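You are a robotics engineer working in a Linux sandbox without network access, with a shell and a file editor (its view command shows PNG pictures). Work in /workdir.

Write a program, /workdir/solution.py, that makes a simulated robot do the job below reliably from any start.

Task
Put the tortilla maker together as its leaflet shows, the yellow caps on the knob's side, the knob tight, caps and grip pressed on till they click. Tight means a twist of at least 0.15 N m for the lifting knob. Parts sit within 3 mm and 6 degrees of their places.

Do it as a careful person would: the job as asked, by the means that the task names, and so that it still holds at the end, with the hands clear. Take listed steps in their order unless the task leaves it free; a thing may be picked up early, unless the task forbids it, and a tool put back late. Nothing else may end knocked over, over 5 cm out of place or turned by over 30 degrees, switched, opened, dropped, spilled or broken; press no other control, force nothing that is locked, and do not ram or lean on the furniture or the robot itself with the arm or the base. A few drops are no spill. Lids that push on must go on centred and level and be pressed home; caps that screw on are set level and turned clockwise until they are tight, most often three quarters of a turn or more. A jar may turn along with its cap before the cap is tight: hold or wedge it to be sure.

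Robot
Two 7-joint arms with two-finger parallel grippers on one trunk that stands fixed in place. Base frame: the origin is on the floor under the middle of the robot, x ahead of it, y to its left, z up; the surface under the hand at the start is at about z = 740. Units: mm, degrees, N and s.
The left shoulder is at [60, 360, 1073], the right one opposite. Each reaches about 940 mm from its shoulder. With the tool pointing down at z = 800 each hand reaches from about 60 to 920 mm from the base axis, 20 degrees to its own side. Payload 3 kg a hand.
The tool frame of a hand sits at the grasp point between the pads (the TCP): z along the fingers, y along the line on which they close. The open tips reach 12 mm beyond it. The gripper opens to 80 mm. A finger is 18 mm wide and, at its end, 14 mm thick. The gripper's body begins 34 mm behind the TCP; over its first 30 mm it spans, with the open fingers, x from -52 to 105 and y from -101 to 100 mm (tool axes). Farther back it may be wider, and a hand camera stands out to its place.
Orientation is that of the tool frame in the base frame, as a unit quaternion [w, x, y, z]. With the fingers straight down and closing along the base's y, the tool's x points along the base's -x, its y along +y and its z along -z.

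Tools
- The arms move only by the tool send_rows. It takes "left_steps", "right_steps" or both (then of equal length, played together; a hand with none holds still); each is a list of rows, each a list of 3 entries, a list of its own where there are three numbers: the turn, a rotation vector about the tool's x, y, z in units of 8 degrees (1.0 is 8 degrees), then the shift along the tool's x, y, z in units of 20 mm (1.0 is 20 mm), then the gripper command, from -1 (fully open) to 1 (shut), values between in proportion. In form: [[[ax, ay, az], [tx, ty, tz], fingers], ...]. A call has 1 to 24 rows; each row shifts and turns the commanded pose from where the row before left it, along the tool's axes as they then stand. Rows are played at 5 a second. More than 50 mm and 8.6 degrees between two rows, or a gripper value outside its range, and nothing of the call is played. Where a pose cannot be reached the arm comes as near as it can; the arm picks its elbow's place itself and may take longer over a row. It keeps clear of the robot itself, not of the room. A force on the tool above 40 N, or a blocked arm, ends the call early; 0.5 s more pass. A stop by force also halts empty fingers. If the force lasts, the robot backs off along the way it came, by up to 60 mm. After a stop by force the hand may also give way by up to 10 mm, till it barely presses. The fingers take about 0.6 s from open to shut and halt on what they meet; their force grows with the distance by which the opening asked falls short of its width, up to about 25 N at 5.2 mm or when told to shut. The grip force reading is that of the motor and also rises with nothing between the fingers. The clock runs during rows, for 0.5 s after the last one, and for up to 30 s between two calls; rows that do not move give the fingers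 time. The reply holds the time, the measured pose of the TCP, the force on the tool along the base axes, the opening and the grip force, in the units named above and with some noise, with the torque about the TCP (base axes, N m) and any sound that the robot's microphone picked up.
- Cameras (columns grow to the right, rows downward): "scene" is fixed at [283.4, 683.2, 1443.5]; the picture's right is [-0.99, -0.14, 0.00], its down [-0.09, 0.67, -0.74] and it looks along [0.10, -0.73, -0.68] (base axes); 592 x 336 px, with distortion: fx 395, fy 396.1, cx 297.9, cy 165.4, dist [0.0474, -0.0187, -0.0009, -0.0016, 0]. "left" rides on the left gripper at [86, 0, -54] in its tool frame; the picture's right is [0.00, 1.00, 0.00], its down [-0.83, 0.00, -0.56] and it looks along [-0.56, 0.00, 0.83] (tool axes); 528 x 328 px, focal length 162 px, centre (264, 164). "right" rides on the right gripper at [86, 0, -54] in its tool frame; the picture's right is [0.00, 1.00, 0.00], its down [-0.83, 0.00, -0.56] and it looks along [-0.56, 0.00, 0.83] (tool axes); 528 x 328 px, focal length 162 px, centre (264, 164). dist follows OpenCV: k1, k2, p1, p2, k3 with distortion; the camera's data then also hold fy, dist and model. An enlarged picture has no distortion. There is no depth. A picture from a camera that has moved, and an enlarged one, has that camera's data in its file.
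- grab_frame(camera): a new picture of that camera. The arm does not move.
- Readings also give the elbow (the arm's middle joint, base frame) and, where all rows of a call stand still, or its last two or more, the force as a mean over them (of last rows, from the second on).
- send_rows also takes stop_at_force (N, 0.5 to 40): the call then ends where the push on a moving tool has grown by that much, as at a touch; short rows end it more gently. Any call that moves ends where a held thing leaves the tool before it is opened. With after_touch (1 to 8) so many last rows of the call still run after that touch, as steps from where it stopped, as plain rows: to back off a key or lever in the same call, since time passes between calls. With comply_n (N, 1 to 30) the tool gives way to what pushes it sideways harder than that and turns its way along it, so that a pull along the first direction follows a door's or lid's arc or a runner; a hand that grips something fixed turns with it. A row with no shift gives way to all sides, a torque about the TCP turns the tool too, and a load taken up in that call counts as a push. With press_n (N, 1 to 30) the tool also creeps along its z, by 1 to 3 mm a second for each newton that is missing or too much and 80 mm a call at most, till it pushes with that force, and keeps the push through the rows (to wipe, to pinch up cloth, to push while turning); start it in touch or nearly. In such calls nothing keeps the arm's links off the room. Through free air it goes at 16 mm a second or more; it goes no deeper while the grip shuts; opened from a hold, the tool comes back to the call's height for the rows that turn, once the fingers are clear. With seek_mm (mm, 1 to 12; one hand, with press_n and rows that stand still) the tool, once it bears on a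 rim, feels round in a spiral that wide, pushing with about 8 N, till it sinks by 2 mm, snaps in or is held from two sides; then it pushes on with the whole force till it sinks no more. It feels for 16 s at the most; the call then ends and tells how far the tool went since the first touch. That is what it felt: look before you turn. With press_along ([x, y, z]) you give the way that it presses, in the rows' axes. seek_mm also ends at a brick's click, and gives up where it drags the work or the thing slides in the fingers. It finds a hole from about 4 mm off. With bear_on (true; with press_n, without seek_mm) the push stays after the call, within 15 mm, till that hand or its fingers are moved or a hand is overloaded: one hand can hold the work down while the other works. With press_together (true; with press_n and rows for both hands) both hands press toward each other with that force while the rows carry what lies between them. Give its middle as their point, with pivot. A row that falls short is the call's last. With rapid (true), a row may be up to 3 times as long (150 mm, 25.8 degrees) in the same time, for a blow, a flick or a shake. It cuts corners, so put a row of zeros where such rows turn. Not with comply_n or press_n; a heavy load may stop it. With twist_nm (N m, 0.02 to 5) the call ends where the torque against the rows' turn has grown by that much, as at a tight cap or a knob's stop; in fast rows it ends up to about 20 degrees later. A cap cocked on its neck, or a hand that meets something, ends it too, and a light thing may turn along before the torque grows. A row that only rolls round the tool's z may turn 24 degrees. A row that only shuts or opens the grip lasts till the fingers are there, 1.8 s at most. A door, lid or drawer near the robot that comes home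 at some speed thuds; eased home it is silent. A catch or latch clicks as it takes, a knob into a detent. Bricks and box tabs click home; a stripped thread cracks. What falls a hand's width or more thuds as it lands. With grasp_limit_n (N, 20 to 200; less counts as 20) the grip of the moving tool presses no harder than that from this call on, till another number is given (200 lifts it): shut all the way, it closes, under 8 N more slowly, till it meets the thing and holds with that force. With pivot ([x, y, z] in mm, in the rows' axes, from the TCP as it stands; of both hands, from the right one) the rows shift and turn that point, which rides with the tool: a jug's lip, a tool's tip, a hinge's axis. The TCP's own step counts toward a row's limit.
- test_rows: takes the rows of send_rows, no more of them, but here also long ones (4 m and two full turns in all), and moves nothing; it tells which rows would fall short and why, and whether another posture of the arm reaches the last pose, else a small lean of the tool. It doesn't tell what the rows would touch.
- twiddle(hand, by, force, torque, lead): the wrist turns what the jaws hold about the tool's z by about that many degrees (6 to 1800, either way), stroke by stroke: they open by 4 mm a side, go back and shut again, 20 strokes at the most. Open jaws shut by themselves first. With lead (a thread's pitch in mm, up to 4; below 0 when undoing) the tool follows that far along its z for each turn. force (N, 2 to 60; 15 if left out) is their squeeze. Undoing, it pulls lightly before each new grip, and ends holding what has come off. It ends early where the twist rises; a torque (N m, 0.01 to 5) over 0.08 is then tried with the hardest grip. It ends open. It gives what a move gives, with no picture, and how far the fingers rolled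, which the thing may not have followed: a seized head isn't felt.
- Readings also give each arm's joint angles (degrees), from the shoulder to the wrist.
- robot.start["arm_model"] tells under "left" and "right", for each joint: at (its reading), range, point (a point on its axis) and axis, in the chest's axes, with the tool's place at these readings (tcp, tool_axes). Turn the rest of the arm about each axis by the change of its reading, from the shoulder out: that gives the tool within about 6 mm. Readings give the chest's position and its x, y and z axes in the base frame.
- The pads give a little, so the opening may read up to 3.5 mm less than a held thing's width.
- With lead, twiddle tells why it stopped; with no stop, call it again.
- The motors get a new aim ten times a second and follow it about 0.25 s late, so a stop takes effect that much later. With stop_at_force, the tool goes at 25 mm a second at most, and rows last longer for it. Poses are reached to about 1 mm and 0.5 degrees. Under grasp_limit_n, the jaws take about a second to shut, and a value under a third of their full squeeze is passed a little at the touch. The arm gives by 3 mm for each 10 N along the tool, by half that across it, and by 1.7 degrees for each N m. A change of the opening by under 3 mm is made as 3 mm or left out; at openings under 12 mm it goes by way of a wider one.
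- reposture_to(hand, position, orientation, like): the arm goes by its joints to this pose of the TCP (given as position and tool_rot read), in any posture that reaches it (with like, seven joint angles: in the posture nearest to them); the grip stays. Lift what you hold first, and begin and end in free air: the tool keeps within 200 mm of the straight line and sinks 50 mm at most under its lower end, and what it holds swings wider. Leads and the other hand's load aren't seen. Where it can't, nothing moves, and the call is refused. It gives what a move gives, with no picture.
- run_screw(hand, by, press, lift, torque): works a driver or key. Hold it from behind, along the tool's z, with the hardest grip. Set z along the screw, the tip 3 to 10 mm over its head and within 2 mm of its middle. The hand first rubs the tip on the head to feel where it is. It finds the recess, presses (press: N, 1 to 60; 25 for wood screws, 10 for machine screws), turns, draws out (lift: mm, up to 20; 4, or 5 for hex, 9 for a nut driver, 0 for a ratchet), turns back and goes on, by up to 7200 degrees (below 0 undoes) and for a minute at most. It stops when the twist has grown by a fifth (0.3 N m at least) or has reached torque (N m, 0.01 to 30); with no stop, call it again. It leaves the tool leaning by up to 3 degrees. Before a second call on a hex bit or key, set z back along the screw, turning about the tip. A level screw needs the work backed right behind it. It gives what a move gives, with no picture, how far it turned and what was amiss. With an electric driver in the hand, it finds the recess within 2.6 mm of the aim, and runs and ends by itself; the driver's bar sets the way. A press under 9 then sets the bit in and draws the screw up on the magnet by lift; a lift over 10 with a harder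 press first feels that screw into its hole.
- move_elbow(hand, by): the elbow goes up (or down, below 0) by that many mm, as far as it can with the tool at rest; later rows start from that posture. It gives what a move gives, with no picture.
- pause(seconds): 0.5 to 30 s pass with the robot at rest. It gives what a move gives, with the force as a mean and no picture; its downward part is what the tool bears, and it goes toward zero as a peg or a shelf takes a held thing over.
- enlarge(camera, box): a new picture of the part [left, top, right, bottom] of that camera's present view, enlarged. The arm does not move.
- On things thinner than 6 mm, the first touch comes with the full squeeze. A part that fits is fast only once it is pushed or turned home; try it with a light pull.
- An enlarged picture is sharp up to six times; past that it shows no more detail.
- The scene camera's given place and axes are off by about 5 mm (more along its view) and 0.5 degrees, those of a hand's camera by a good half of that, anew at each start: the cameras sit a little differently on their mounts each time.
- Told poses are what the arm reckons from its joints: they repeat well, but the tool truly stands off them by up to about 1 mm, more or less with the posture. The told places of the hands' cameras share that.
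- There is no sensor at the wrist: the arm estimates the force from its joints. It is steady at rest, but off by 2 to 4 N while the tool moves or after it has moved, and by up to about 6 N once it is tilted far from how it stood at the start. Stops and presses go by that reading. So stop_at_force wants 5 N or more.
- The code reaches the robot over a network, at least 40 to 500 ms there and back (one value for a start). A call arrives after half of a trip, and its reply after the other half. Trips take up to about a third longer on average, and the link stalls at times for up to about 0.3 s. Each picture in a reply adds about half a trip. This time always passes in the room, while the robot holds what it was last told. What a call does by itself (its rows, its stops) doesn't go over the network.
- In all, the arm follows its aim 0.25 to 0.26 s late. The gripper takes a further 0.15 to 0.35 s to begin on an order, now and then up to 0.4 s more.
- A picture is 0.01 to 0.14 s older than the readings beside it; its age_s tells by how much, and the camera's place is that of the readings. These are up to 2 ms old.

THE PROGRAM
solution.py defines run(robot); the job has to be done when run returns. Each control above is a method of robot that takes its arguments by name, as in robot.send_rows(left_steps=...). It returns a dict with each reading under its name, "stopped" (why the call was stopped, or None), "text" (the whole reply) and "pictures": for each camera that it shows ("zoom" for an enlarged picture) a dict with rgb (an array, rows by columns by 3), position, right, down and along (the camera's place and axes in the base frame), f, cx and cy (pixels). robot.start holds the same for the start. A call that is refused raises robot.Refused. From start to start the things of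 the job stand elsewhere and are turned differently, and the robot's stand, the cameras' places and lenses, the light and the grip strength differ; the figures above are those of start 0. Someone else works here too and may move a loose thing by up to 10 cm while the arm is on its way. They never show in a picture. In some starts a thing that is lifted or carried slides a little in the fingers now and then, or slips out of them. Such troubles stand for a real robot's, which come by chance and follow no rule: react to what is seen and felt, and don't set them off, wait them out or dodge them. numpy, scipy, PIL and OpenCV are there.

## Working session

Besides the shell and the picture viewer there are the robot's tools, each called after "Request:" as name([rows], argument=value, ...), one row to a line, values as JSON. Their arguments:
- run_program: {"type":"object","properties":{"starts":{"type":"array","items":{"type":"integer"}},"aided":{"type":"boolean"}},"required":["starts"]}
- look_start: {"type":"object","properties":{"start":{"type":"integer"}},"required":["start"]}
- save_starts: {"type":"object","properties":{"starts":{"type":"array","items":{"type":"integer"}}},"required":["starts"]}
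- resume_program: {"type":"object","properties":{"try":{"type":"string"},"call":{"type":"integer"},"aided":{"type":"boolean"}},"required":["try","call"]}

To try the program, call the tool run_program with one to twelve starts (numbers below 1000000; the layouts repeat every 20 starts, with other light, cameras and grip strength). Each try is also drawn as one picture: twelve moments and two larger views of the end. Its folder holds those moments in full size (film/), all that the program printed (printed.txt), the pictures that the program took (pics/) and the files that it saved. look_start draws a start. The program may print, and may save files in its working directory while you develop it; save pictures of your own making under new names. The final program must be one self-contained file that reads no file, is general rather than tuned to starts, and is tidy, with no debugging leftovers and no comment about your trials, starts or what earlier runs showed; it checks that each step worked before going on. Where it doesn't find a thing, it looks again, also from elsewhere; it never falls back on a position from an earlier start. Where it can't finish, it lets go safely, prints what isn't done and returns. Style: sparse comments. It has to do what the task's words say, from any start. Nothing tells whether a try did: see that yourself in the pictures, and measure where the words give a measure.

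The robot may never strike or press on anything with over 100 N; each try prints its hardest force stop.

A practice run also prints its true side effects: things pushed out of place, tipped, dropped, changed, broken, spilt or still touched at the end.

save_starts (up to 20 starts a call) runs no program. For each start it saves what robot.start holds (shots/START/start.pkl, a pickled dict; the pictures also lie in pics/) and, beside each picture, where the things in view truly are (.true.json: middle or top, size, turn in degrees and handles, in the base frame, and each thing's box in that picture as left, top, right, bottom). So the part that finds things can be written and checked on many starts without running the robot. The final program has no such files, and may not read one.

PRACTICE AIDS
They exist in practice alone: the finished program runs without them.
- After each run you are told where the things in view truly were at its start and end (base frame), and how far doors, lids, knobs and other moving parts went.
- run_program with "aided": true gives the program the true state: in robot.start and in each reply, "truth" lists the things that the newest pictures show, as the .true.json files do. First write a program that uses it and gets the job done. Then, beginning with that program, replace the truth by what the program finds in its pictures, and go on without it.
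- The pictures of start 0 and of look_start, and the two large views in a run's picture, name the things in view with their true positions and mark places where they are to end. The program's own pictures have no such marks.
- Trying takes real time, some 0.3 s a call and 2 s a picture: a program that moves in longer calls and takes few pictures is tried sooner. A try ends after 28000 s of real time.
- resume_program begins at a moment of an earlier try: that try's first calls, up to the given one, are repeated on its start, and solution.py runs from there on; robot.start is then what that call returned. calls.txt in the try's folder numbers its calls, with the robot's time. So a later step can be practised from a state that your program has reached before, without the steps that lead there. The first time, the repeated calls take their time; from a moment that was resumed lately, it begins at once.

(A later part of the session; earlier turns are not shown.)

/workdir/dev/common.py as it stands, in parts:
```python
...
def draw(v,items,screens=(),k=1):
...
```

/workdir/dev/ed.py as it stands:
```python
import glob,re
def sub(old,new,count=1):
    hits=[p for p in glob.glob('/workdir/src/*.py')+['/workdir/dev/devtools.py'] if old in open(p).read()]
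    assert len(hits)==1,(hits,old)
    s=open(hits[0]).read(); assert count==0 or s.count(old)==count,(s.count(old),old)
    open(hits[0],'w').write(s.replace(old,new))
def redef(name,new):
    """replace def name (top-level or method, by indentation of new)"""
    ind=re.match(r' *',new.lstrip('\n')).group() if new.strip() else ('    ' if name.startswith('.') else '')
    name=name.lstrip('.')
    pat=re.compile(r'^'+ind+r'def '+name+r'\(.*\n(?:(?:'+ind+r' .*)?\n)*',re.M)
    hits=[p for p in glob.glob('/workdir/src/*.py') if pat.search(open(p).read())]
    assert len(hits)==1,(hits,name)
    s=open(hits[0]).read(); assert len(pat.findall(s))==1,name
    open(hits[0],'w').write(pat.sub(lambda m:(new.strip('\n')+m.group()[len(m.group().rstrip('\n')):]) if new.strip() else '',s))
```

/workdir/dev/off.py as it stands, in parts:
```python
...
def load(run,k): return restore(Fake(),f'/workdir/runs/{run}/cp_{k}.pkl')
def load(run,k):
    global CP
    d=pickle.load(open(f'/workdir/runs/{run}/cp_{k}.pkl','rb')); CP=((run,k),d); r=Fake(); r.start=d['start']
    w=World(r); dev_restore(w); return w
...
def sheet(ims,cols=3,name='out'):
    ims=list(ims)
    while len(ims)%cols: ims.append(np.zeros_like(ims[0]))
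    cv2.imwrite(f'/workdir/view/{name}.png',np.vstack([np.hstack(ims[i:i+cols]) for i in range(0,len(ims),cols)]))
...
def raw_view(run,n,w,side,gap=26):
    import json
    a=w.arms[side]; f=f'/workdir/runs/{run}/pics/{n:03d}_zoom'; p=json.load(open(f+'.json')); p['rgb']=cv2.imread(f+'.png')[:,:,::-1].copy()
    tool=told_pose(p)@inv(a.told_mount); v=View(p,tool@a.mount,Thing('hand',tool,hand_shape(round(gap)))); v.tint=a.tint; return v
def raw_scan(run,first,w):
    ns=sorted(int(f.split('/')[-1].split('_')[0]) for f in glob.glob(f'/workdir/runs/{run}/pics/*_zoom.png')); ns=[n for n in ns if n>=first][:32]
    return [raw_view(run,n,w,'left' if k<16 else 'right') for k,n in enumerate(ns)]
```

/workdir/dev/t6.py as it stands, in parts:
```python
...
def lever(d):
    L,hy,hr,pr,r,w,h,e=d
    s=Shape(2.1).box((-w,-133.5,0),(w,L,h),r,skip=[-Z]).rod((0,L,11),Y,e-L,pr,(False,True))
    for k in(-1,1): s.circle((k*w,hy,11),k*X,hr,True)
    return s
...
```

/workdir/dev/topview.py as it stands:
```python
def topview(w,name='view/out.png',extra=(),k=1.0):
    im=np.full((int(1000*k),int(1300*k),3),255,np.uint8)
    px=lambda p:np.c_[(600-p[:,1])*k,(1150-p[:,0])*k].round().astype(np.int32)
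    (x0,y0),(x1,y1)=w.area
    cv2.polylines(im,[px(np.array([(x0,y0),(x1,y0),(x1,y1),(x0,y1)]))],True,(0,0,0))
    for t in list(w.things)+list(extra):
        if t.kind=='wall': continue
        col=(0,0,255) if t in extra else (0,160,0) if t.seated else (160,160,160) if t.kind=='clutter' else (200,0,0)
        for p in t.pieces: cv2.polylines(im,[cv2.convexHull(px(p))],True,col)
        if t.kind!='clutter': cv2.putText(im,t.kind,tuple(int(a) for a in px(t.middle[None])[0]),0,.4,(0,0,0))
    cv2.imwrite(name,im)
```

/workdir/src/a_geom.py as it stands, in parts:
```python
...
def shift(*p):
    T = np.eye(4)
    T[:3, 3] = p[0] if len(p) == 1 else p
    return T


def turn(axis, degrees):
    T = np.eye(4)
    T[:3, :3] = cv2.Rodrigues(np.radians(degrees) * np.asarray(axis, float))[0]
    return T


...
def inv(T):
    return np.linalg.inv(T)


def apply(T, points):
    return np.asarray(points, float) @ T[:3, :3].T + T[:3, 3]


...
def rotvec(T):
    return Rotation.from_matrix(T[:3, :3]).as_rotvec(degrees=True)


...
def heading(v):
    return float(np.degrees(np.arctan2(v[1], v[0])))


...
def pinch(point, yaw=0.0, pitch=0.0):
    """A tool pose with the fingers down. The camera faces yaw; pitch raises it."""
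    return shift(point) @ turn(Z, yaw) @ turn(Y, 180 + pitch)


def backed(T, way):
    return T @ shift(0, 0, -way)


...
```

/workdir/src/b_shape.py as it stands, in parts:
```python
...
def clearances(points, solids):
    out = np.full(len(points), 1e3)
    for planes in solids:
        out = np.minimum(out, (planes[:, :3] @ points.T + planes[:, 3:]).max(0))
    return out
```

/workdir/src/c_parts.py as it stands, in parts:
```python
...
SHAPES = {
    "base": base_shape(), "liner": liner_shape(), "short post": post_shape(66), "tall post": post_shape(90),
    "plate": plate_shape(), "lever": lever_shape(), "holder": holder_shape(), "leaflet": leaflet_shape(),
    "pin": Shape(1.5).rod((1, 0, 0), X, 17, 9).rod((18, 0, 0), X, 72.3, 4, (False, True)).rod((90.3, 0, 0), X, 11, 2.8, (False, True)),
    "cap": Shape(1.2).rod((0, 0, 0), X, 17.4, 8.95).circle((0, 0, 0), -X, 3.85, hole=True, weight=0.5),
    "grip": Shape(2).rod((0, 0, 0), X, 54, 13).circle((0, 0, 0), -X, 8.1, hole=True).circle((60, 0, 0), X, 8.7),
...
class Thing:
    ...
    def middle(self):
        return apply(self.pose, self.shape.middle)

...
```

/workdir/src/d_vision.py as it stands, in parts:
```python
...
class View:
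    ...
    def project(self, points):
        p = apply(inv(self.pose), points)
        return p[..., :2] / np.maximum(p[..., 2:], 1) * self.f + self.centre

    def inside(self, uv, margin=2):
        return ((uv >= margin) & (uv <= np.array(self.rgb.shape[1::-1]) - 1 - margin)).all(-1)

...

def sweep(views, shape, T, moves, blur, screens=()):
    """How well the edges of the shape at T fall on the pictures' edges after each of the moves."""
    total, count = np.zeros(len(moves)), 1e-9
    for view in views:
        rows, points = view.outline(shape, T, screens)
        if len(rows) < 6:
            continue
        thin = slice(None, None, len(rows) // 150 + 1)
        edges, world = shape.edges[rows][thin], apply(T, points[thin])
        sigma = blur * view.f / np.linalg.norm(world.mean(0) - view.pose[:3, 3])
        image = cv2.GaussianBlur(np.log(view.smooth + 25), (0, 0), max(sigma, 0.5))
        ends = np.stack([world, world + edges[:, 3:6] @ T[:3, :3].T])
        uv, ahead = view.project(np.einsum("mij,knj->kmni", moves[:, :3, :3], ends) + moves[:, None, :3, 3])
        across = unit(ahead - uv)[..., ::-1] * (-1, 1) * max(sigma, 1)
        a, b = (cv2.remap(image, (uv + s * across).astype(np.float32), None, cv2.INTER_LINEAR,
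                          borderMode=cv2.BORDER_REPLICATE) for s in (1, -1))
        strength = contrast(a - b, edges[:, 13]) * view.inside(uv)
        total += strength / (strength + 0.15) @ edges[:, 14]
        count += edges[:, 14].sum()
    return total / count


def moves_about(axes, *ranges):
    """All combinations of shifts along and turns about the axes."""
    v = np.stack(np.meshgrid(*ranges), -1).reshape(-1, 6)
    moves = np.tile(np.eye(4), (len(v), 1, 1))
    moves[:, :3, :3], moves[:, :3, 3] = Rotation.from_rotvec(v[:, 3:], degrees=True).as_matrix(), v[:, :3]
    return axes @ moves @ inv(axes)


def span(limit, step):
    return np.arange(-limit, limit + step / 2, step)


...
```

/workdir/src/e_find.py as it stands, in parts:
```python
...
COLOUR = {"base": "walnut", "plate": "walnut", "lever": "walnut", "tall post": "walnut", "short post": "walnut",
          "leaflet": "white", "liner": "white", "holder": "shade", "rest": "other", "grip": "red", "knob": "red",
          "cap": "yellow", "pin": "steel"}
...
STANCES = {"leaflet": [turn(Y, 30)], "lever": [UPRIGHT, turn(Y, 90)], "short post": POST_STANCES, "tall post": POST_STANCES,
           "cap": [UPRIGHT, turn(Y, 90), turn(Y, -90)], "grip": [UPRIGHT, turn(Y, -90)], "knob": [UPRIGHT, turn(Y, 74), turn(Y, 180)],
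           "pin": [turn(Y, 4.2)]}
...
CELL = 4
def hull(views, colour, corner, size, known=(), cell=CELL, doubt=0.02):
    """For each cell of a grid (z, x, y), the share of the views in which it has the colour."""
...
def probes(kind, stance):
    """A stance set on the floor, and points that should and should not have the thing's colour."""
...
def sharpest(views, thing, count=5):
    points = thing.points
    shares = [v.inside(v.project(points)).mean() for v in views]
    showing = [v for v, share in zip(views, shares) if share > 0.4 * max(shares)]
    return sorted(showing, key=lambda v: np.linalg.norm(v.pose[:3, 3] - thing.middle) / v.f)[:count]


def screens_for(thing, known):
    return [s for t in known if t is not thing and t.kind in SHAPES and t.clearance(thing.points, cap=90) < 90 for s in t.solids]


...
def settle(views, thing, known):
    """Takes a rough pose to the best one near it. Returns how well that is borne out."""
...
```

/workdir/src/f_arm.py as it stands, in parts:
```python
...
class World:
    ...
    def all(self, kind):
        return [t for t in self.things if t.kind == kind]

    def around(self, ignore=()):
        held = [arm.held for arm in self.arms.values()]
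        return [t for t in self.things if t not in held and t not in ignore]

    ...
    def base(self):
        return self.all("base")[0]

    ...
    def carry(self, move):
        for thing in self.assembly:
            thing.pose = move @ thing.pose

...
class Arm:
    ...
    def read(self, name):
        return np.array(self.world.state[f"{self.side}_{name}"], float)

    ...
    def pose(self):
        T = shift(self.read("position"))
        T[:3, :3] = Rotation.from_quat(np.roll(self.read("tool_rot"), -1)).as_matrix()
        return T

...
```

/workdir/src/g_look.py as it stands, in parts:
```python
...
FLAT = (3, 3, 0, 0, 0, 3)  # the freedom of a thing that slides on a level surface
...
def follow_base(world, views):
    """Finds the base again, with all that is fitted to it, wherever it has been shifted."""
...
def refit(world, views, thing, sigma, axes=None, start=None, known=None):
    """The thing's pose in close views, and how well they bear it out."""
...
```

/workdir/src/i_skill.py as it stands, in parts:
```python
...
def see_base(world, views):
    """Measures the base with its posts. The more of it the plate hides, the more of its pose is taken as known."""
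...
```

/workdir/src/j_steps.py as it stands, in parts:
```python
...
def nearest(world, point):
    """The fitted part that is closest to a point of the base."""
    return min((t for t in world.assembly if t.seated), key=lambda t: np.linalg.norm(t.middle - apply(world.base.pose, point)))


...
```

```bash
cd /workdir && cat > /tmp/t.py <<'E'
exec(open('dev/off.py').read())
w=load('048_start216',3)
print([(t.kind,t.middle.round(),t.seated) for t in w.things if t.kind!='clutter'])
views=raw_scan('047_start216',264,w)
p=np.array([739,-25,774.])
ims=[]
for v in views:
    uv=v.project(p[None])[0]
    if v.inside(uv,10):
        M=np.array([[4,0,200-4*uv[0]],[0,4,160-4*uv[1]]]); ims.append(cv2.warpAffine(v.rgb[:,:,::-1],M,(400,320),flags=cv2.INTER_CUBIC)[::-1,::-1])
sheet(ims,4)
E
python3 /tmp/t.py
```

```text
[('wall', array([ 550., -682., 1000.]), False), ('leaflet', array([956., -99., 870.]), False), ('base', array([669., -76., 751.]), False), ('liner', array([668., -90., 770.]), True), ('plate', array([753., 118., 762.]), False), ('lever', array([767., 304., 750.]), False), ('holder', array([551., 134., 750.]), False), ('rest', array([ 562., -284.,  747.]), False), ('grip', array([ 600., -279.,  758.]), False), ('pin', array([ 517., -248.,  754.]), False), ('pin', array([ 557., -246.,  754.]), False), ('cap', array([ 522., -338.,  754.]), False), ('cap', array([ 562., -336.,  754.]), False), ('short post', array([612.,  79., 750.]), False), ('tall post', array([490., 163., 784.]), False), ('short post', array([772., -50., 780.]), True), ('tall post', array([510., -47., 784.]), False), ('knob', array([ 475., -480.,  752.]), False)]
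```

View /workdir/view/out.png

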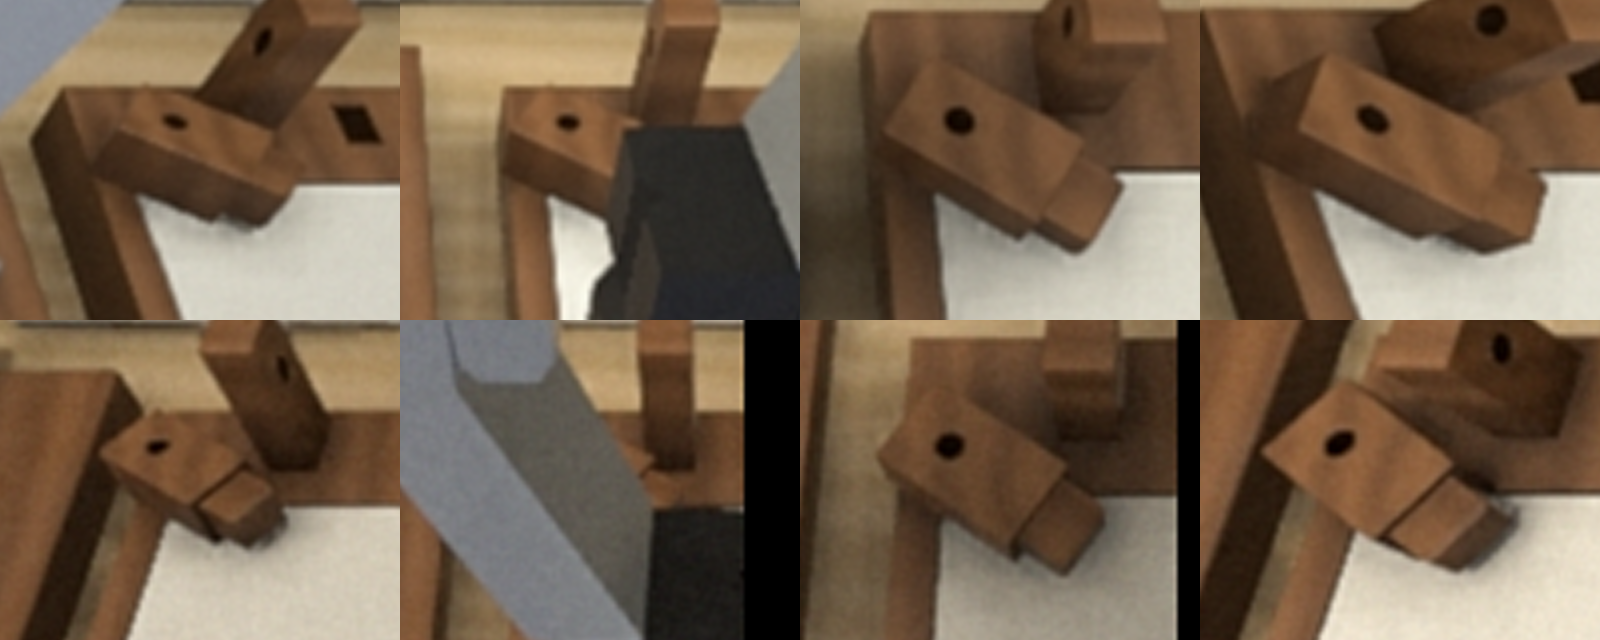

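```bash
cd /workdir && cat > /tmp/t.py <<'E'
exec(open('dev/off.py').read())
w=load('048_start216',3)
views=raw_scan('047_start216',264,w)
w.things=[t for t in w.things if t.kind!='clutter' and (t.kind!='short post' or t.seated)]
follow_base(w,views)
DECKS={"base":24,"plate":20}
def outlined(views, kind, known, blur=2, step=4):
    found = []
    solids=[s for t in known for s in t.solids]
    for host in (t for t in known if t.kind in DECKS and COLOUR[t.kind] == COLOUR[kind]):
        close = sharpest(views, host, 4)
        moves = moves_about(host.pose, *(span(half, step) for half in host.shape.hi[:2]), 0,0,0,0)
        for stance, yaw in itertools.product(range(len(STANCES[kind])), range(0, 360, 15)):
            T = host.pose @ shift(DECKS[host.kind] * Z) @ turn(Z, yaw) @ probes(kind, stance)[0]
            free = moves[clearances(apply(T, SHAPES[kind].middle) + moves[:, :3, 3], solids) > 6]
            scores = sweep(close, SHAPES[kind], T, free, blur)
            found += [(scores[k], free[k] @ T) for k in np.argsort(-scores)[:2]]
    return sorted(found,key=lambda f:-f[0])
for blur,step in ((2,4),(1.2,3)):
  t=time.time(); f=outlined(views,'short post',w.around(),blur,step); print(time.time()-t)
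  for s,T in f[:14]:
    th=Thing('short post',T); m=th.middle; sc=settle(views,th,w.around()); print(round(s,3),m.round(),round(sc,2),th.middle.round(1),th.pose[:3,2].round(2))
E
python3 /tmp/t.py
```

```text
follow_base 0.8183373984026682 2.0043884540551877 0.05241689224998326
84.03808379173279
0.407 [736. -25. 773.] 0.71 [738.2 -24.7 773.1] [ 0.55  0.83 -0.  ]
0.4 [740. -25. 773.] 0.71 [738.2 -24.7 773.1] [ 0.55  0.83 -0.  ]
0.394 [708. -25. 778.] 0.18 [715.3 -29.8 778.2] [-0.41  0.91  0.  ]
0.392 [716. -33. 778.] 0.18 [715.3 -28.3 778.2] [-0.39  0.92  0.  ]
0.392 [712. -21. 773.] 0.18 [710.8 -14.6 773.2] [ 0.45 -0.89 -0.  ]
0.392 [712. -25. 778.] 0.18 [716.5 -30.6 782. ] [-0.22  0.98 -0.  ]
0.392 [700. -45. 796.] 0.18 [706.8 -43.8 796.2] [0. 0. 1.]
0.391 [700. -45. 796.] 0.18 [706.8 -43.8 796.2] [0. 0. 1.]
0.386 [716. -37. 773.] 0.19 [722.8 -30.1 773.2] [-0.49  0.87  0.  ]
0.383 [701.  -5. 778.] 0.24 [701.8  -0.3 777. ] [-0.99  0.    0.11]
0.382 [712. -21. 778.] 0.26 [718.7 -18.8 775.5] [ 0.32 -0.94  0.08]
0.382 [712. -17. 778.] 0.27 [718.8 -18.9 775.7] [ 0.32 -0.94  0.08]
0.38 [692.  -5. 778.] 0.27 [695.1   2.  778.2] [ 0.99 -0.14 -0.  ]
0.379 [712. -33. 778.] 0.18 [715.2 -28.3 778.2] [-0.4   0.92  0.  ]
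154.3779113292694
0.388 [739. -26. 773.] 0.71 [738.2 -24.7 773.1] [ 0.55  0.83 -0.  ]
0.364 [739. -23. 773.] 0.72 [738.2 -24.6 773.1] [ 0.55  0.83 -0.  ]
0.332 [712. -26. 778.] 0.17 [716.4 -30.7 782. ] [-0.24  0.97  0.  ]
0.331 [736. -23. 773.] 0.71 [738.2 -24.7 773.1] [ 0.55  0.83 -0.  ]
0.33 [709. -26. 778.] 0.18 [714.7 -30.6 778.2] [-0.27  0.96  0.  ]
0.322 [715. -32. 778.] 0.19 [715.7 -28.4 778.2] [-0.38  0.93  0.  ]
0.321 [712. -20. 773.] 0.19 [710.2 -13.5 773.2] [ 0.46 -0.89 -0.  ]
0.32 [698. -20. 773.] 0.21 [695.3 -17.8 773.2] [-1.    0.01  0.  ]
0.319 [718. -74. 778.] 0.19 [718.2 -69.6 778.1] [-0.06 -1.   -0.  ]
0.319 [700. -47. 796.] 0.18 [706.8 -43.8 796.2] [0. 0. 1.]
0.318 [700. -47. 796.] 0.17 [706.8 -43.8 796.2] [0. 0. 1.]
0.316 [701.  -5. 778.] 0.24 [701.8  -0.3 777. ] [-0.99  0.    0.11]
0.316 [718. -71. 778.] 0.27 [719.9 -63.  778.3] [-0.05 -1.    0.04]
0.316 [700. -44. 796.] 0.14 [705.9 -46.2 796.2] [ 0. -0.  1.]
```

```bash
cd /workdir && cat > /tmp/e.py <<'E'
from ed import *
sub('def sweep(views, shape, T, moves, blur, screens=()):','def sweep(views, shape, T, moves, blur, screens=(), faint=0.15):')
sub('strength / (strength + 0.15) @','strength / (strength + faint) @')
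E
PYTHONPATH=dev python3 /tmp/e.py
sed -i 's/def outlined(views, kind, known, blur=2, step=4)/def outlined(views, kind, known, blur, step, faint)/; s/free, blur)/free, blur, faint=faint)/; s/for blur,step in .*/for blur,step,faint in ((1.5,4,.04),(1.2,4,.06)):/; s/w.around(),blur,step)/w.around(),blur,step,faint)/; s/f\[:14\]/f[:8]/; s/sharpest(views, host, 4)/sharpest(views, host, 3)/; s/solids=\[s for t in known for s in t.solids\]/solids=[s for t in known if t.seated for s in t.solids]/' /tmp/t.py; python3 /tmp/t.py; nproc
```

```text
follow_base 0.8183373984026682 2.0043884540551877 0.05241689224998326
72.52122974395752
0.607 [716. -33. 778.] 0.18 [715.3 -28.3 778.2] [-0.39  0.92  0.  ]
0.589 [712. -17. 778.] 0.27 [718.8 -18.9 775.7] [ 0.32 -0.94  0.08]
0.589 [712. -21. 778.] 0.26 [718.7 -18.8 775.5] [ 0.32 -0.94  0.08]
0.587 [708. -25. 778.] 0.18 [715.3 -29.8 778.2] [-0.41  0.91  0.  ]
0.585 [708. -21. 773.] 0.18 [710.8 -14.6 773.2] [ 0.45 -0.89 -0.  ]
0.581 [708. -17. 778.] 0.18 [712.4 -23.1 778.2] [-0.48  0.88  0.  ]
0.579 [677.   3. 778.] 0.23 [683.8   3.2 778.2] [-1.   -0.02  0.  ]
0.578 [712. -25. 778.] 0.18 [716.5 -30.6 782. ] [-0.22  0.98 -0.  ]
75.56383872032166
0.494 [716. -33. 778.] 0.18 [715.3 -28.3 778.2] [-0.39  0.92  0.  ]
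0.48 [677.   3. 778.] 0.23 [683.8   3.2 778.2] [-1.   -0.02  0.  ]
0.477 [673.   3. 778.] 0.16 [678.6   4.9 778.2] [-0.97  0.24  0.  ]
0.477 [708. -25. 778.] 0.18 [715.3 -29.8 778.2] [-0.41  0.91  0.  ]
0.476 [708. -21. 773.] 0.18 [710.8 -14.6 773.2] [ 0.45 -0.89 -0.  ]
0.476 [700. -45. 796.] 0.18 [706.8 -43.8 796.2] [0. 0. 1.]
0.475 [712. -25. 778.] 0.18 [716.5 -30.6 782. ] [-0.22  0.98 -0.  ]
0.475 [700. -45. 796.] 0.18 [706.8 -43.8 796.2] [0. 0. 1.]
2
```

```bash
cd /workdir && cat > /tmp/e.py <<'E'
from ed import *
sub('def sweep(views, shape, T, moves, blur, screens=(), faint=0.15):','def sweep(views, shape, T, moves, blur, screens=()):')
sub('strength / (strength + faint) @','strength / (strength + 0.15) @')
E
PYTHONPATH=dev python3 /tmp/e.py
cat > /tmp/t.py <<'E'
exec(open('dev/off.py').read())
DECKS={"base":24,"plate":20}
def outlined(views, kind, known, count):
    found = []
    for host in (t for t in known if t.kind in DECKS and COLOUR[t.kind] == COLOUR[kind]):
        corner, close = host.middle - (200, 200, 0), sharpest(views, host, 4)
        grid = hull(views, COLOUR[kind], corner, (100, 100, 30))
        moves = moves_about(host.pose, *(span(half, 3) for half in host.shape.hi[:2]), 0,0,0,0)
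        for stance, yaw in itertools.product(range(len(STANCES[kind])), range(0, 360, 15)):
            pose, inner, _ = probes(kind, stance)
            T = host.pose @ shift(DECKS[host.kind] * Z) @ turn(Z, yaw)
            x, y, z = ((apply(T, inner[:40]) + moves[:, None, :3, 3] - corner) / CELL).round().astype(int).T
            free = moves[grid[z, x, y].mean(0) > 0.93]
            if len(free):
                scores = sweep(close, SHAPES[kind], T @ pose, free, 1.2)
                found += [(scores[k], free[k] @ T @ pose) for k in np.argsort(-scores)[:2]]
    return sorted(found,key=lambda f:-f[0])
w=load('048_start216',3)
w.things=[t for t in w.things if t.kind!='clutter' and (t.kind!='short post' or t.seated)]
views=raw_scan('047_start216',264,w)
follow_base(w,views)
t=time.time(); f=outlined(views,'short post',w.around(),12); print(time.time()-t)
for s,T in f[:12]:
    th=Thing('short post',T); m=th.middle; sc=settle(views,th,w.around()); print(round(s,3),m.round(),round(sc,2),th.middle.round(1),th.pose[:3,2].round(2))
E
python3 /tmp/t.py
```

```text
follow_base 0.8183373984026682 2.0043884540551877 0.05241689224998326
22.06318426132202
0.26 [694. 116. 770.] 0.0 [699.1 116.8 769.5] [1.   0.05 0.  ]
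0.257 [691. 116. 770.] 0.0 [697.6 116.7 769.5] [1.   0.04 0.  ]
0.254 [691. 110. 774.] 0.0 [691.1 109.9 774.5] [1.   0.05 0.  ]
0.252 [733. -23. 778.] 0.31 [732.8 -20.2 778.1] [0.46 0.89 0.  ]
0.25 [736. -23. 778.] 0.27 [731.2 -21.2 778.1] [0.24 0.97 0.  ]
0.249 [739. -29. 773.] 0.36 [738.8 -27.5 773.1] [ 0.82 -0.57 -0.  ]
0.246 [736. -26. 778.] 0.27 [727.8 -34.6 779.1] [ 0.31  0.95 -0.06]
0.243 [736. 111. 774.] 0.0 [729.1 111.3 774.5] [1.   0.01 0.  ]
0.237 [692. 119. 770.] 0.0 [689.5 117.1 769.5] [-1.   -0.02  0.  ]
0.236 [689. 113. 774.] 0.0 [690.1 109.5 774.5] [-1.    0.04  0.  ]
0.236 [739. -23. 778.] 0.33 [733.3 -21.7 775.5] [-0.41 -0.91  0.11]
0.236 [739. -26. 773.] 0.36 [738.8 -27.5 773.1] [ 0.83 -0.56 -0.  ]
```

```bash
cd /workdir && python3 - <<'E'
s=open('/tmp/t.py').read()
s=s.replace("> 0.93]","> 0.8]").replace("""        moves = moves_about(host.pose""","""        cells = np.argwhere(grid > 0)
        grid[tuple(cells[clearances(corner + CELL * cells[:, [1, 2, 0]], screens_for(host, known) + host.solids) < -2].T)] = 0
        print(grid[3:8,61:73,57:69].round(1)[2])
        moves = moves_about(host.pose""")
open('/tmp/t.py','w').write(s)
E
python3 /tmp/t.py
```

```text
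follow_base 0.8183373984026682 2.0043884540551877 0.05241689224998326
[[0.3 0.6 0.6 0.2 0.2 0.  0.1 0.1 0.  0.3 0.3 0.5]
 [0.9 0.9 0.9 0.9 0.7 0.5 0.4 0.1 0.1 0.2 0.3 0.5]
 [0.9 0.9 0.9 0.9 0.9 0.9 0.9 0.9 0.3 0.4 0.4 0.5]
 [1.  0.9 0.9 0.9 0.9 0.9 0.9 1.  1.  0.6 0.5 0.6]
 [1.  1.  0.9 0.9 0.9 0.9 0.9 1.  1.  1.  1.  0.9]
 [1.  1.  0.9 0.9 0.9 0.9 0.9 1.  1.  1.  1.  1. ]
 [1.  1.  1.  0.9 0.9 0.9 0.9 1.  1.  1.  1.  1. ]
 [0.9 1.  1.  0.9 0.9 0.9 0.9 0.9 1.  1.  1.  1. ]
 [1.  1.  1.  1.  0.9 0.9 0.9 0.9 0.9 0.9 0.9 0.9]
 [1.  1.  1.  1.  0.9 0.9 0.9 0.9 0.9 0.9 0.7 0.9]
 [1.  1.  1.  1.  0.9 0.9 0.9 0.9 0.9 0.9 0.7 0.9]
 [1.  1.  1.  1.  1.  0.9 0.9 0.9 0.9 0.9 0.9 0.9]]
[[0.7 0.7 0.7 0.7 0.7 0.5 0.5 0.5 0.5 0.3 0.4 0.4]
 [0.7 0.7 0.7 0.7 0.7 0.5 0.5 0.5 0.5 0.3 0.4 0.4]
 [0.7 0.7 0.7 0.7 0.7 0.5 0.5 0.5 0.5 0.3 0.4 0.4]
 [0.2 0.3 0.2 0.2 0.2 0.2 0.2 0.2 0.  0.2 0.2 0.2]
 [0.2 0.  0.  0.  0.  0.  0.  0.  0.  0.  0.  0. ]
 [0.2 0.  0.  0.  0.  0.  0.  0.  0.  0.  0.  0.2]
 [0.2 0.  0.  0.  0.  0.  0.  0.  0.  0.  0.  0.2]
 [0.  0.  0.  0.  0.  0.  0.  0.  0.  0.  0.  0.2]
 [0.2 0.  0.  0.  0.  0.  0.  0.  0.  0.  0.2 0.2]
 [0.  0.  0.  0.  0.  0.  0.  0.  0.  0.  0.  0.2]
 [0.2 0.  0.  0.  0.  0.  0.  0.  0.  0.  0.  0.2]
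 [0.  0.  0.  0.  0.  0.  0.  0.  0.  0.  0.  0. ]]
28.799476146697998
0.388 [739. -26. 773.] 0.71 [738.2 -24.7 773.1] [ 0.55  0.83 -0.  ]
0.364 [739. -23. 773.] 0.72 [738.2 -24.6 773.1] [ 0.55  0.83 -0.  ]
0.331 [736. -23. 773.] 0.71 [738.2 -24.7 773.1] [ 0.55  0.83 -0.  ]
0.311 [733. -23. 773.] 0.72 [738.2 -24.6 773.1] [ 0.55  0.83 -0.  ]
0.302 [727. -35. 778.] 0.31 [727.7 -35.  778.2] [0.3  0.95 0.  ]
0.296 [727. -32. 778.] 0.31 [727.4 -34.7 778.2] [0.29 0.96 0.  ]
0.293 [733. -20. 773.] 0.68 [738.1 -24.4 773.8] [0.54 0.84 0.04]
0.289 [730. -20. 778.] 0.32 [731.  -19.5 778.2] [-0.26 -0.97 -0.  ]
0.288 [727. -17. 778.] 0.32 [727.9 -18.8 778.2] [-0.12 -0.99 -0.  ]
0.288 [739. -23. 773.] 0.44 [738.8 -24.  773.1] [-0.49 -0.87  0.  ]
0.282 [736.   1. 773.] 0.21 [733.1  -1.5 774.5] [ 0.87 -0.48 -0.11]
0.279 [727. -20. 778.] 0.31 [727.8 -18.1 778.2] [-0.11 -0.99 -0.  ]
```

```bash
cd /workdir && grep -E "feed|midway" runs/048_start219/log.txt | head -32 | cut -c1-170; grep -h follow_base runs/04[248]*/log.txt | awk '{printf "%s/%s ", $6,$7}'
```

```text
[435 457s r625] feed -87.00 0 head [-87.27   1.    -0.25] F [0.78 0.82 0.1 ] False base [ 0.03 -0.47 -0.  ] 0.03
[437 458s r627] feed -81.27 0 head [-81.29  -0.63  -0.55] F [0.4  0.11 1.3 ] False base [0.05 0.56 0.  ] 0.04
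[439 460s r630] feed -75.29 0 head [-75.08   0.22  -0.15] F [ 0.52 -0.58  0.5 ] False base [-0.33  0.05  0.  ] 0.09
[441 461s r633] feed -69.08 0 head [-74.18   1.07  -0.35] F [1.5  0.05 0.6 ] True base [ 0.48 -0.23  0.  ] 0.09
[443 462s r635] feed -76.68 1 head [-75.87  -1.05   0.05] F [ 1.45  1.45 -0.9 ] False base [-0.59  0.41  0.  ] 0.11
[445 464s r637] feed -68.18 1 head [-67.88   0.35  -0.22] F [0.08 0.5  1.1 ] False base [ 0.09 -0.53 -0.  ] 0.31
[447 465s r639] feed -61.88 0 head [-62.33  -0.5    0.18] F [-1.22  0.57  0.5 ] False base [ 0.38 -0.23  0.  ] 0.04
[448 465s r640] midway 0.46 [-0.59  0.01  0.29]
[450 467s r643] feed -56.33 0 head [-55.89  -0.74  -0.12] F [ 1.24  2.24 -0.9 ] False base [-0.34  0.08  0.  ] 0.02
[452 468s r647] feed -49.89 0 head [-51.27  -0.35   0.25] F [-1.75  1.55  0.5 ] False base [-0.01 -0.01  0.  ] 0.03
[454 470s r652] feed -45.27 0 head [-50.3   -1.02   0.08] F [-5.65  1.54  0.2 ] False base [2.41 0.56 0.  ] 0.58
[456 471s r656] feed -52.80 1 head [-52.41  -0.71  -0.52] F [ 1.68  0.47 -0.7 ] False base [0.09 0.07 0.  ] 0.11
[458 472s r660] feed -44.30 1 head [-50.73  -0.42  -0.42] F [1.37 0.86 0.1 ] True base [-0.11  0.29  0.  ] 0.02
[460 474s r664] feed -53.23 2 head [-53.91  -0.64  -0.02] F [ 2.54  1.4  -0.2 ] False base [ 0.51 -0.41  0.  ] 0.15
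[462 475s r669] feed -44.73 2 head [-51.16  -0.78  -0.09] F [1.73 1.68 0.4 ] True base [0.71 0.26 0.  ] 0.13
[464 476s r672] feed -53.66 3 head [-53.82  -0.53  -0.29] F [2.75 1.23 1.6 ] False base [-0.16  0.31  0.  ] 0.02
[466 478s r677] feed -45.16 3 head [-50.71  -0.03  -0.19] F [3.08 0.54 1.  ] True base [ 0.74  0.47 -0.  ] 0.25
[468 479s r680] feed -53.21 4 head [-53.54   0.1   -0.69] F [3.57 0.68 1.  ] False base [ 0.13 -0.1   0.  ] 0.03
[470 481s r684] feed -44.71 4 head [-50.57  -0.05  -0.49] F [ 2.59  2.23 -1.  ] True base [0.03 0.11 0.  ] 0.10
[472 482s r688] feed -53.07 5 head [-52.97  -0.41   0.14] F [ 2.83  3.35 -0.8 ] False base [ 0.02 -0.35 -0.  ] 0.13
[474 483s r691] feed -44.57 5 head [-50.46   0.32   0.62] F [0.65 1.13 1.  ] True base [-0.13 -0.06  0.  ] 0.03
[476 484s r695] feed -52.96 6 head [-53.47  -0.78  -0.12] F [1.15 1.16 0.5 ] False base [-0.05  0.83  0.  ] 0.18
[478 486s r698] feed -44.46 6 head [-44.67   0.28  -0.52] F [-0.32  2.29  1.2 ] False base [-0.03 -0.22  0.  ] 0.02
[480 487s r700] feed -38.67 0 head [-39.75  -0.11  -0.02] F [0.35 1.02 0.5 ] False base [ 0.4  0.3 -0. ] 0.09
[482 489s r703] feed -33.75 0 head [-33.59   0.41  -0.52] F [-0.16  1.09 -0.1 ] False base [-0.28 -0.07  0.  ] 0.07
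[484 490s r705] feed -27.59 0 head [-28.22  -0.06  -0.42] F [-0.56  1.17 -0.5 ] False base [ 0.37 -0.03 -0.  ] 0.01
[486 491s r708] feed -22.22 0 head [-21.85   0.05  -0.25] F [ 0.16  0.71 -0.6 ] False base [-0.66  0.21  0.  ] 0.09
[488 493s r710] feed -15.85 0 head [-17.37  -0.1   -0.73] F [-1.07  1.45  0.2 ] False base [ 1.01  0.03 -0.  ] 0.37
[490 494s r713] feed -11.37 0 head [-12.07   0.03  -0.32] F [0.74 1.14 0.8 ] False base [0.48 0.24 0.  ] 0.14
[492 495s r716] feed -6.07 0 head [-4.62  1.17 -0.12] F [0.64 2.74 0.7 ] False base [-1.77 -0.46  0.  ] 0.54
[494 496s r719] feed 0.70 0 head [ 0.03  0.4  -0.42] F [0.03 1.4  2.3 ] False base [0.08 0.24 0.  ] 0.01
[739 774s r1110] feed -87.00 0 head [-86.7   -0.36   0.05] F [0.37 0.62 0.1 ] False base [-0.12  0.11 -0.  ] 0.08
0.51/0.20 0.42/0.06 0.37/0.06 0.31/0.01 0.10/0.01 1.50/0.01 0.22/0.02 0.95/0.12 0.18/0.00 0.37/0.07 0.28/0.05 2.44/0.72 0.95/0.04 0.75/0.09 1.54/0.10 0.56/0.08 0.79/0.30 0.37/0.04 0.71/0.08 0.23/0.08 0.64/0.17 0.41/0.01 0.63/0.02 0.41/0.01 0.40/0.08 0.34/0.04 1.30/0.09 0.33/0.01 0.20/0.07 0.30/0.01 0.17/0.00 0.05/0.01 1.62/0.04 0.91/0.15 0.43/0.07 0.15/0.03 0.37/0.10 1.07/0.02 0.50/0.10 0.73/0.11 0.89/0.26 0.91/0.12 1.02/0.25 1.10/0.07 0.34/0.04 0.41/0.06 0.48/0.07 0.27/0.07 0.96/0.24 0.31/0.11 0.46/0.22 0.55/0.05 1.19/0.01 0.44/0.24 0.77/0.04 0.57/0.03 0.40/0.02 1.62/0.18 1.16/0.10 0.34/0.05 1.27/0.02 0.19/0.02 0.82/0.18 0.15/0.23 0.79/0.15 0.62/0.08 0.53/0.02 0.33/0.01 0.41/0.06 0.30/0.00 0.30/0.00 0.61/0.08 0.44/0.04 0.96/0.01 0.45/0.01 0.83/0.07 0.24/0.04 1.32/0.11 0.95/0.09 0.45/0.07 0.60/0.03 1.03/0.03 0.42/0.08 0.60/0.05 0.30/0.03 0.21/0.02 0.08/0.04 0.29/0.01 0.17/0.09 0.21/0.09 0.96/0.11 0.23/0.07 0.36/0.03 0.94/0.14 0.42/0.09 0.47/0.02 0.18/0.02 0.45/0.01 0.84/0.06 0.14/0.06 0.05/0.01 
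```

```bash
cd /workdir && cat > /tmp/t.py <<'E'
exec(open('dev/off.py').read())
np.set_printoptions(precision=1,suppress=True)
w=load('048_start210',9); run='047_start210'; ims=[]
plate=w.all('plate')[0]
for ns in ((454,455,456),(468,469),(506,507),(601,),(711,),(723,),(792,)):
    views=[raw_view(run,n,w,'left',17) for n in ns]
    see_base(w,views); see_base(w,views); B=inv(w.base.pose)
    T,s=refit(w,views,plate,(2,2,2,2,2,2))
    post=nearest(w,(-26,103,45)); U,u=refit(w,views,post,(.3,1,3,1,1,1))
    tool=views[0].hand.pose
    pin=Thing('pin',tool@inv(backed(pinch((7,0,0),0,0),8)))
    V,v=refit(w,views,pin,(3,1,3,1,5,1),tool)
    print(ns[0],'base',w.base.pose[:3,3],'plate',apply(B@T,(0,103,33)),rotvec(B@T),round(s,2),'post',apply(B@U,(0,0,49)),round(u,2),'pin head',apply(B@V,(0,0,0)),'tip',apply(B@V,(101,0,0)),round(v,2),'tcp',(B@tool)[:3,3])
    ims.append(draw(views[-1],[(plate.shape,T),(post.shape,U),(pin.shape,V)]))
sheet(ims[:6])
E
python3 /tmp/t.py
```

```text
454 base [ 529.  -170.7  738.9] plate [ -1.2 103.6  57.9] [ 0.2 -0.4  0.2] 0.91 post [-25.2 102.9  57. ] 0.77 pin head [-147.3  103.1   56.4] tip [-46.3 103.   57.1] 0.95 tcp [-139.3  103.1   64.3]
468 base [ 528.6 -170.9  738.9] plate [ -2.1 104.2  58.2] [ 0.1 -0.8  0.6] 0.9 post [-26.1 103.   57.5] 0.78 pin head [-117.6  102.9   57.2] tip [-16.6 102.9  56.9] 0.99 tcp [-109.1  102.7   64.8]
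506 base [ 528.9 -171.5  738.9] plate [ -1.8 104.6  58.2] [ 0.2 -0.8  0.6] 0.86 post [-26.1 103.   57.3] 0.71 pin head [-111.   102.1   56. ] tip [-10.  103.1  55.2] 0.72 tcp [-105.2  102.2   63.7]
601 base [ 529.1 -171.5  738.9] plate [ -2.3 103.8  57.6] [ 0.1 -0.7  0.9] 0.9 post [-26.1 103.1  57.6] 0.73 pin head [-104.5  102.5   58.9] tip [ -3.5 103.8  57.9] 0.71 tcp [-97.5 102.6  66.6]
711 base [ 529.2 -173.3  738.9] plate [ -0.7 103.4  58.2] [ 0.4 -0.8  0.7] 0.91 post [-26.2 103.   57.8] 0.62 pin head [-88.9 102.   59.5] tip [ 11.9 103.3  65.5] 0.71 tcp [-88.3 102.1  67.9]
723 base [ 529.1 -173.4  738.9] plate [  1.2 103.2  58.4] [ 0.5 -0.7  0.1] 0.78 post [-25.8 103.   56.9] 0.75 pin head [-66.2 103.5  59.3] tip [ 34.3 104.1  49. ] 0.62 tcp [-66.  103.4  68.7]
792 base [ 529.9 -172.8  738.9] plate [  1.5 103.7  57.7] [ 0.3 -0.6  0. ] 0.81 post [-26.4 103.1  56.9] 0.78 pin head [-70.2 103.5  64.8] tip [ 29.3 103.7  47.1] 0.48 tcp [-62.4 103.4  68.7]
```

```bash
cd /workdir && cat > /tmp/t.py <<'E'
exec(open('dev/off.py').read())
np.set_printoptions(precision=1,suppress=True)
ims=[]
for run in ('048_start210','048_start216','048_start217','048_start219','047_start219'):
    w=load('048'+run[3:],18); lever=w.all('lever')[0]
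    ns=sorted(int(f.split('/')[-1].split('_')[0]) for f in glob.glob(f'/workdir/runs/{run}/pics/*_zoom.png'))[-2:]
    if run[:3]=='047': w.carry(shift(468.5,-112.5,w.base.pose[2,3])@turn(Z,-91.4)@inv(w.base.pose))
    for side in ('left','right'):
        if w.arms[side].is_parked: continue
        views=[raw_view(run,n,w,side,38) for n in ns]
        see_base(w,views)
        T,s=refit(w,views,lever,FLAT)
        B,b=refit(w,views,w.base,FLAT)
        P,p=refit(w,views,w.all('plate')[0],FLAT)
        print(run,ns,side,'with posts',w.base.pose[:3,3],heading(w.base.pose[:3,0]).round(1),apply(inv(w.base.pose)@T,[(0,-103,0),(0,155,0)])[:,:2].ravel(),round(s,2),'alone',B[:3,3],heading(B[:3,0]).round(1),apply(inv(B)@T,[(0,-103,0),(0,155,0)])[:,:2].ravel(),round(b,2),'lever mid',apply(T,(0,15.5,11)))
        ims+=[draw(v,[(lever.shape,T),(w.base.shape,B)],screens_for(w.base,w.things)) for v in views]
sheet(ims[:2]+ims[-4:])
E
python3 /tmp/t.py
```

```text
Traceback (most recent call last):
  File "/tmp/t.py", line 15, in <module>
    print(run,ns,side,'with posts',w.base.pose[:3,3],heading(w.base.pose[:3,0]).round(1),apply(inv(w.base.pose)@T,[(0,-103,0),(0,155,0)])[:,:2].ravel(),round(s,2),'alone',B[:3,3],heading(B[:3,0]).round(1),apply(inv(B)@T,[(0,-103,0),(0,155,0)])[:,:2].ravel(),round(b,2),'lever mid',apply(T,(0,15.5,11)))
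                                                     ^^^^^^^^^^^^^^^^^^^^^^^^^^^^^^^^
AttributeError: 'float' object has no attribute 'round'
```

View /workdir/view/out.png

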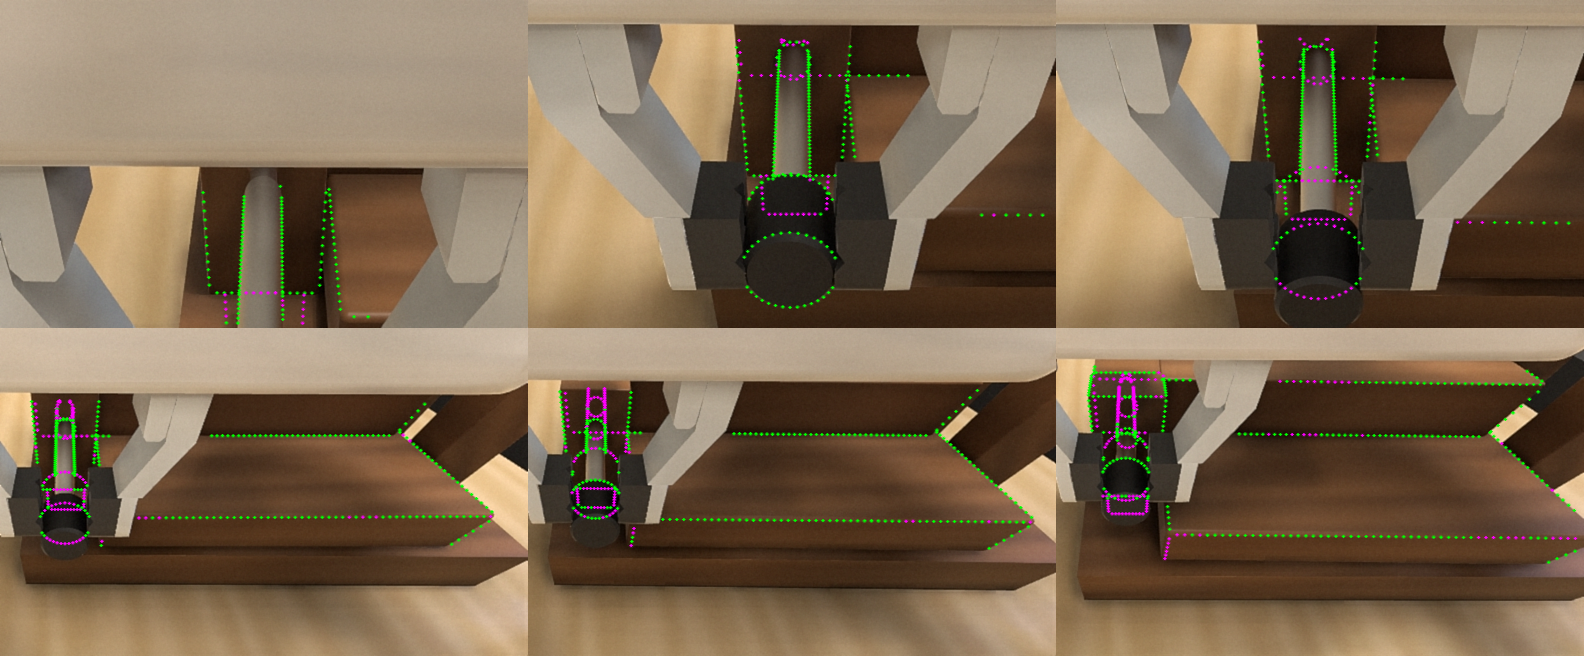

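```bash
cd /workdir && sed -i 's/heading(w.base.pose\[:3,0\]).round(1)/round(heading(w.base.pose[:3,0]),1)/; s/heading(B\[:3,0\]).round(1)/round(heading(B[:3,0]),1)/' /tmp/t.py && python3 /tmp/t.py
```

```text
048_start210 [1003, 1004] right with posts [ 529.5 -171.7  738.9] -94.1 [  -0.  -102.1    0.6  155.9] 0.89 alone [ 528.5 -170.7  738.9] -93.7 [   0.1 -101.     2.5  157. ] 1.0 lever mid [ 545.9 -173.1  818.9]
048_start216 [1024, 1025] right with posts [635.7 -78.3 739.3] -91.0 [  -0.1 -102.9   -0.2  155.1] 0.91 alone [635.3 -78.4 739.3] -91.1 [  -0.1 -102.5   -0.5  155.5] 0.78 lever mid [651.3 -78.5 819.3]
048_start217 [1061, 1062] right with posts [396.7 -77.  739.1] -93.6 [   0.6 -102.7   -0.7  155.3] 0.96 alone [396.6 -76.8 739.1] -93.7 [   0.9 -102.6   -0.9  155.4] 1.0 lever mid [412.5 -78.  819.1]
048_start219 [1025, 1026] right with posts [ 468.4 -116.2  738.8] -93.3 [  -0.7 -102.8    1.   155.2] 0.95 alone [ 468.5 -115.1  738.8] -92.8 [  -0.5 -102.9    3.5  155.1] 0.95 lever mid [ 484.1 -117.2  818.8]
047_start219 [896, 897] right with posts [ 471.2 -113.9  738.8] -91.6 [   0.2 -102.6    1.1  155.4] 0.95 alone [ 472.7 -113.8  738.8] -91.5 [   0.2 -104.2    1.4  153.8] 0.64 lever mid [ 487.  -114.9  818.8]
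```

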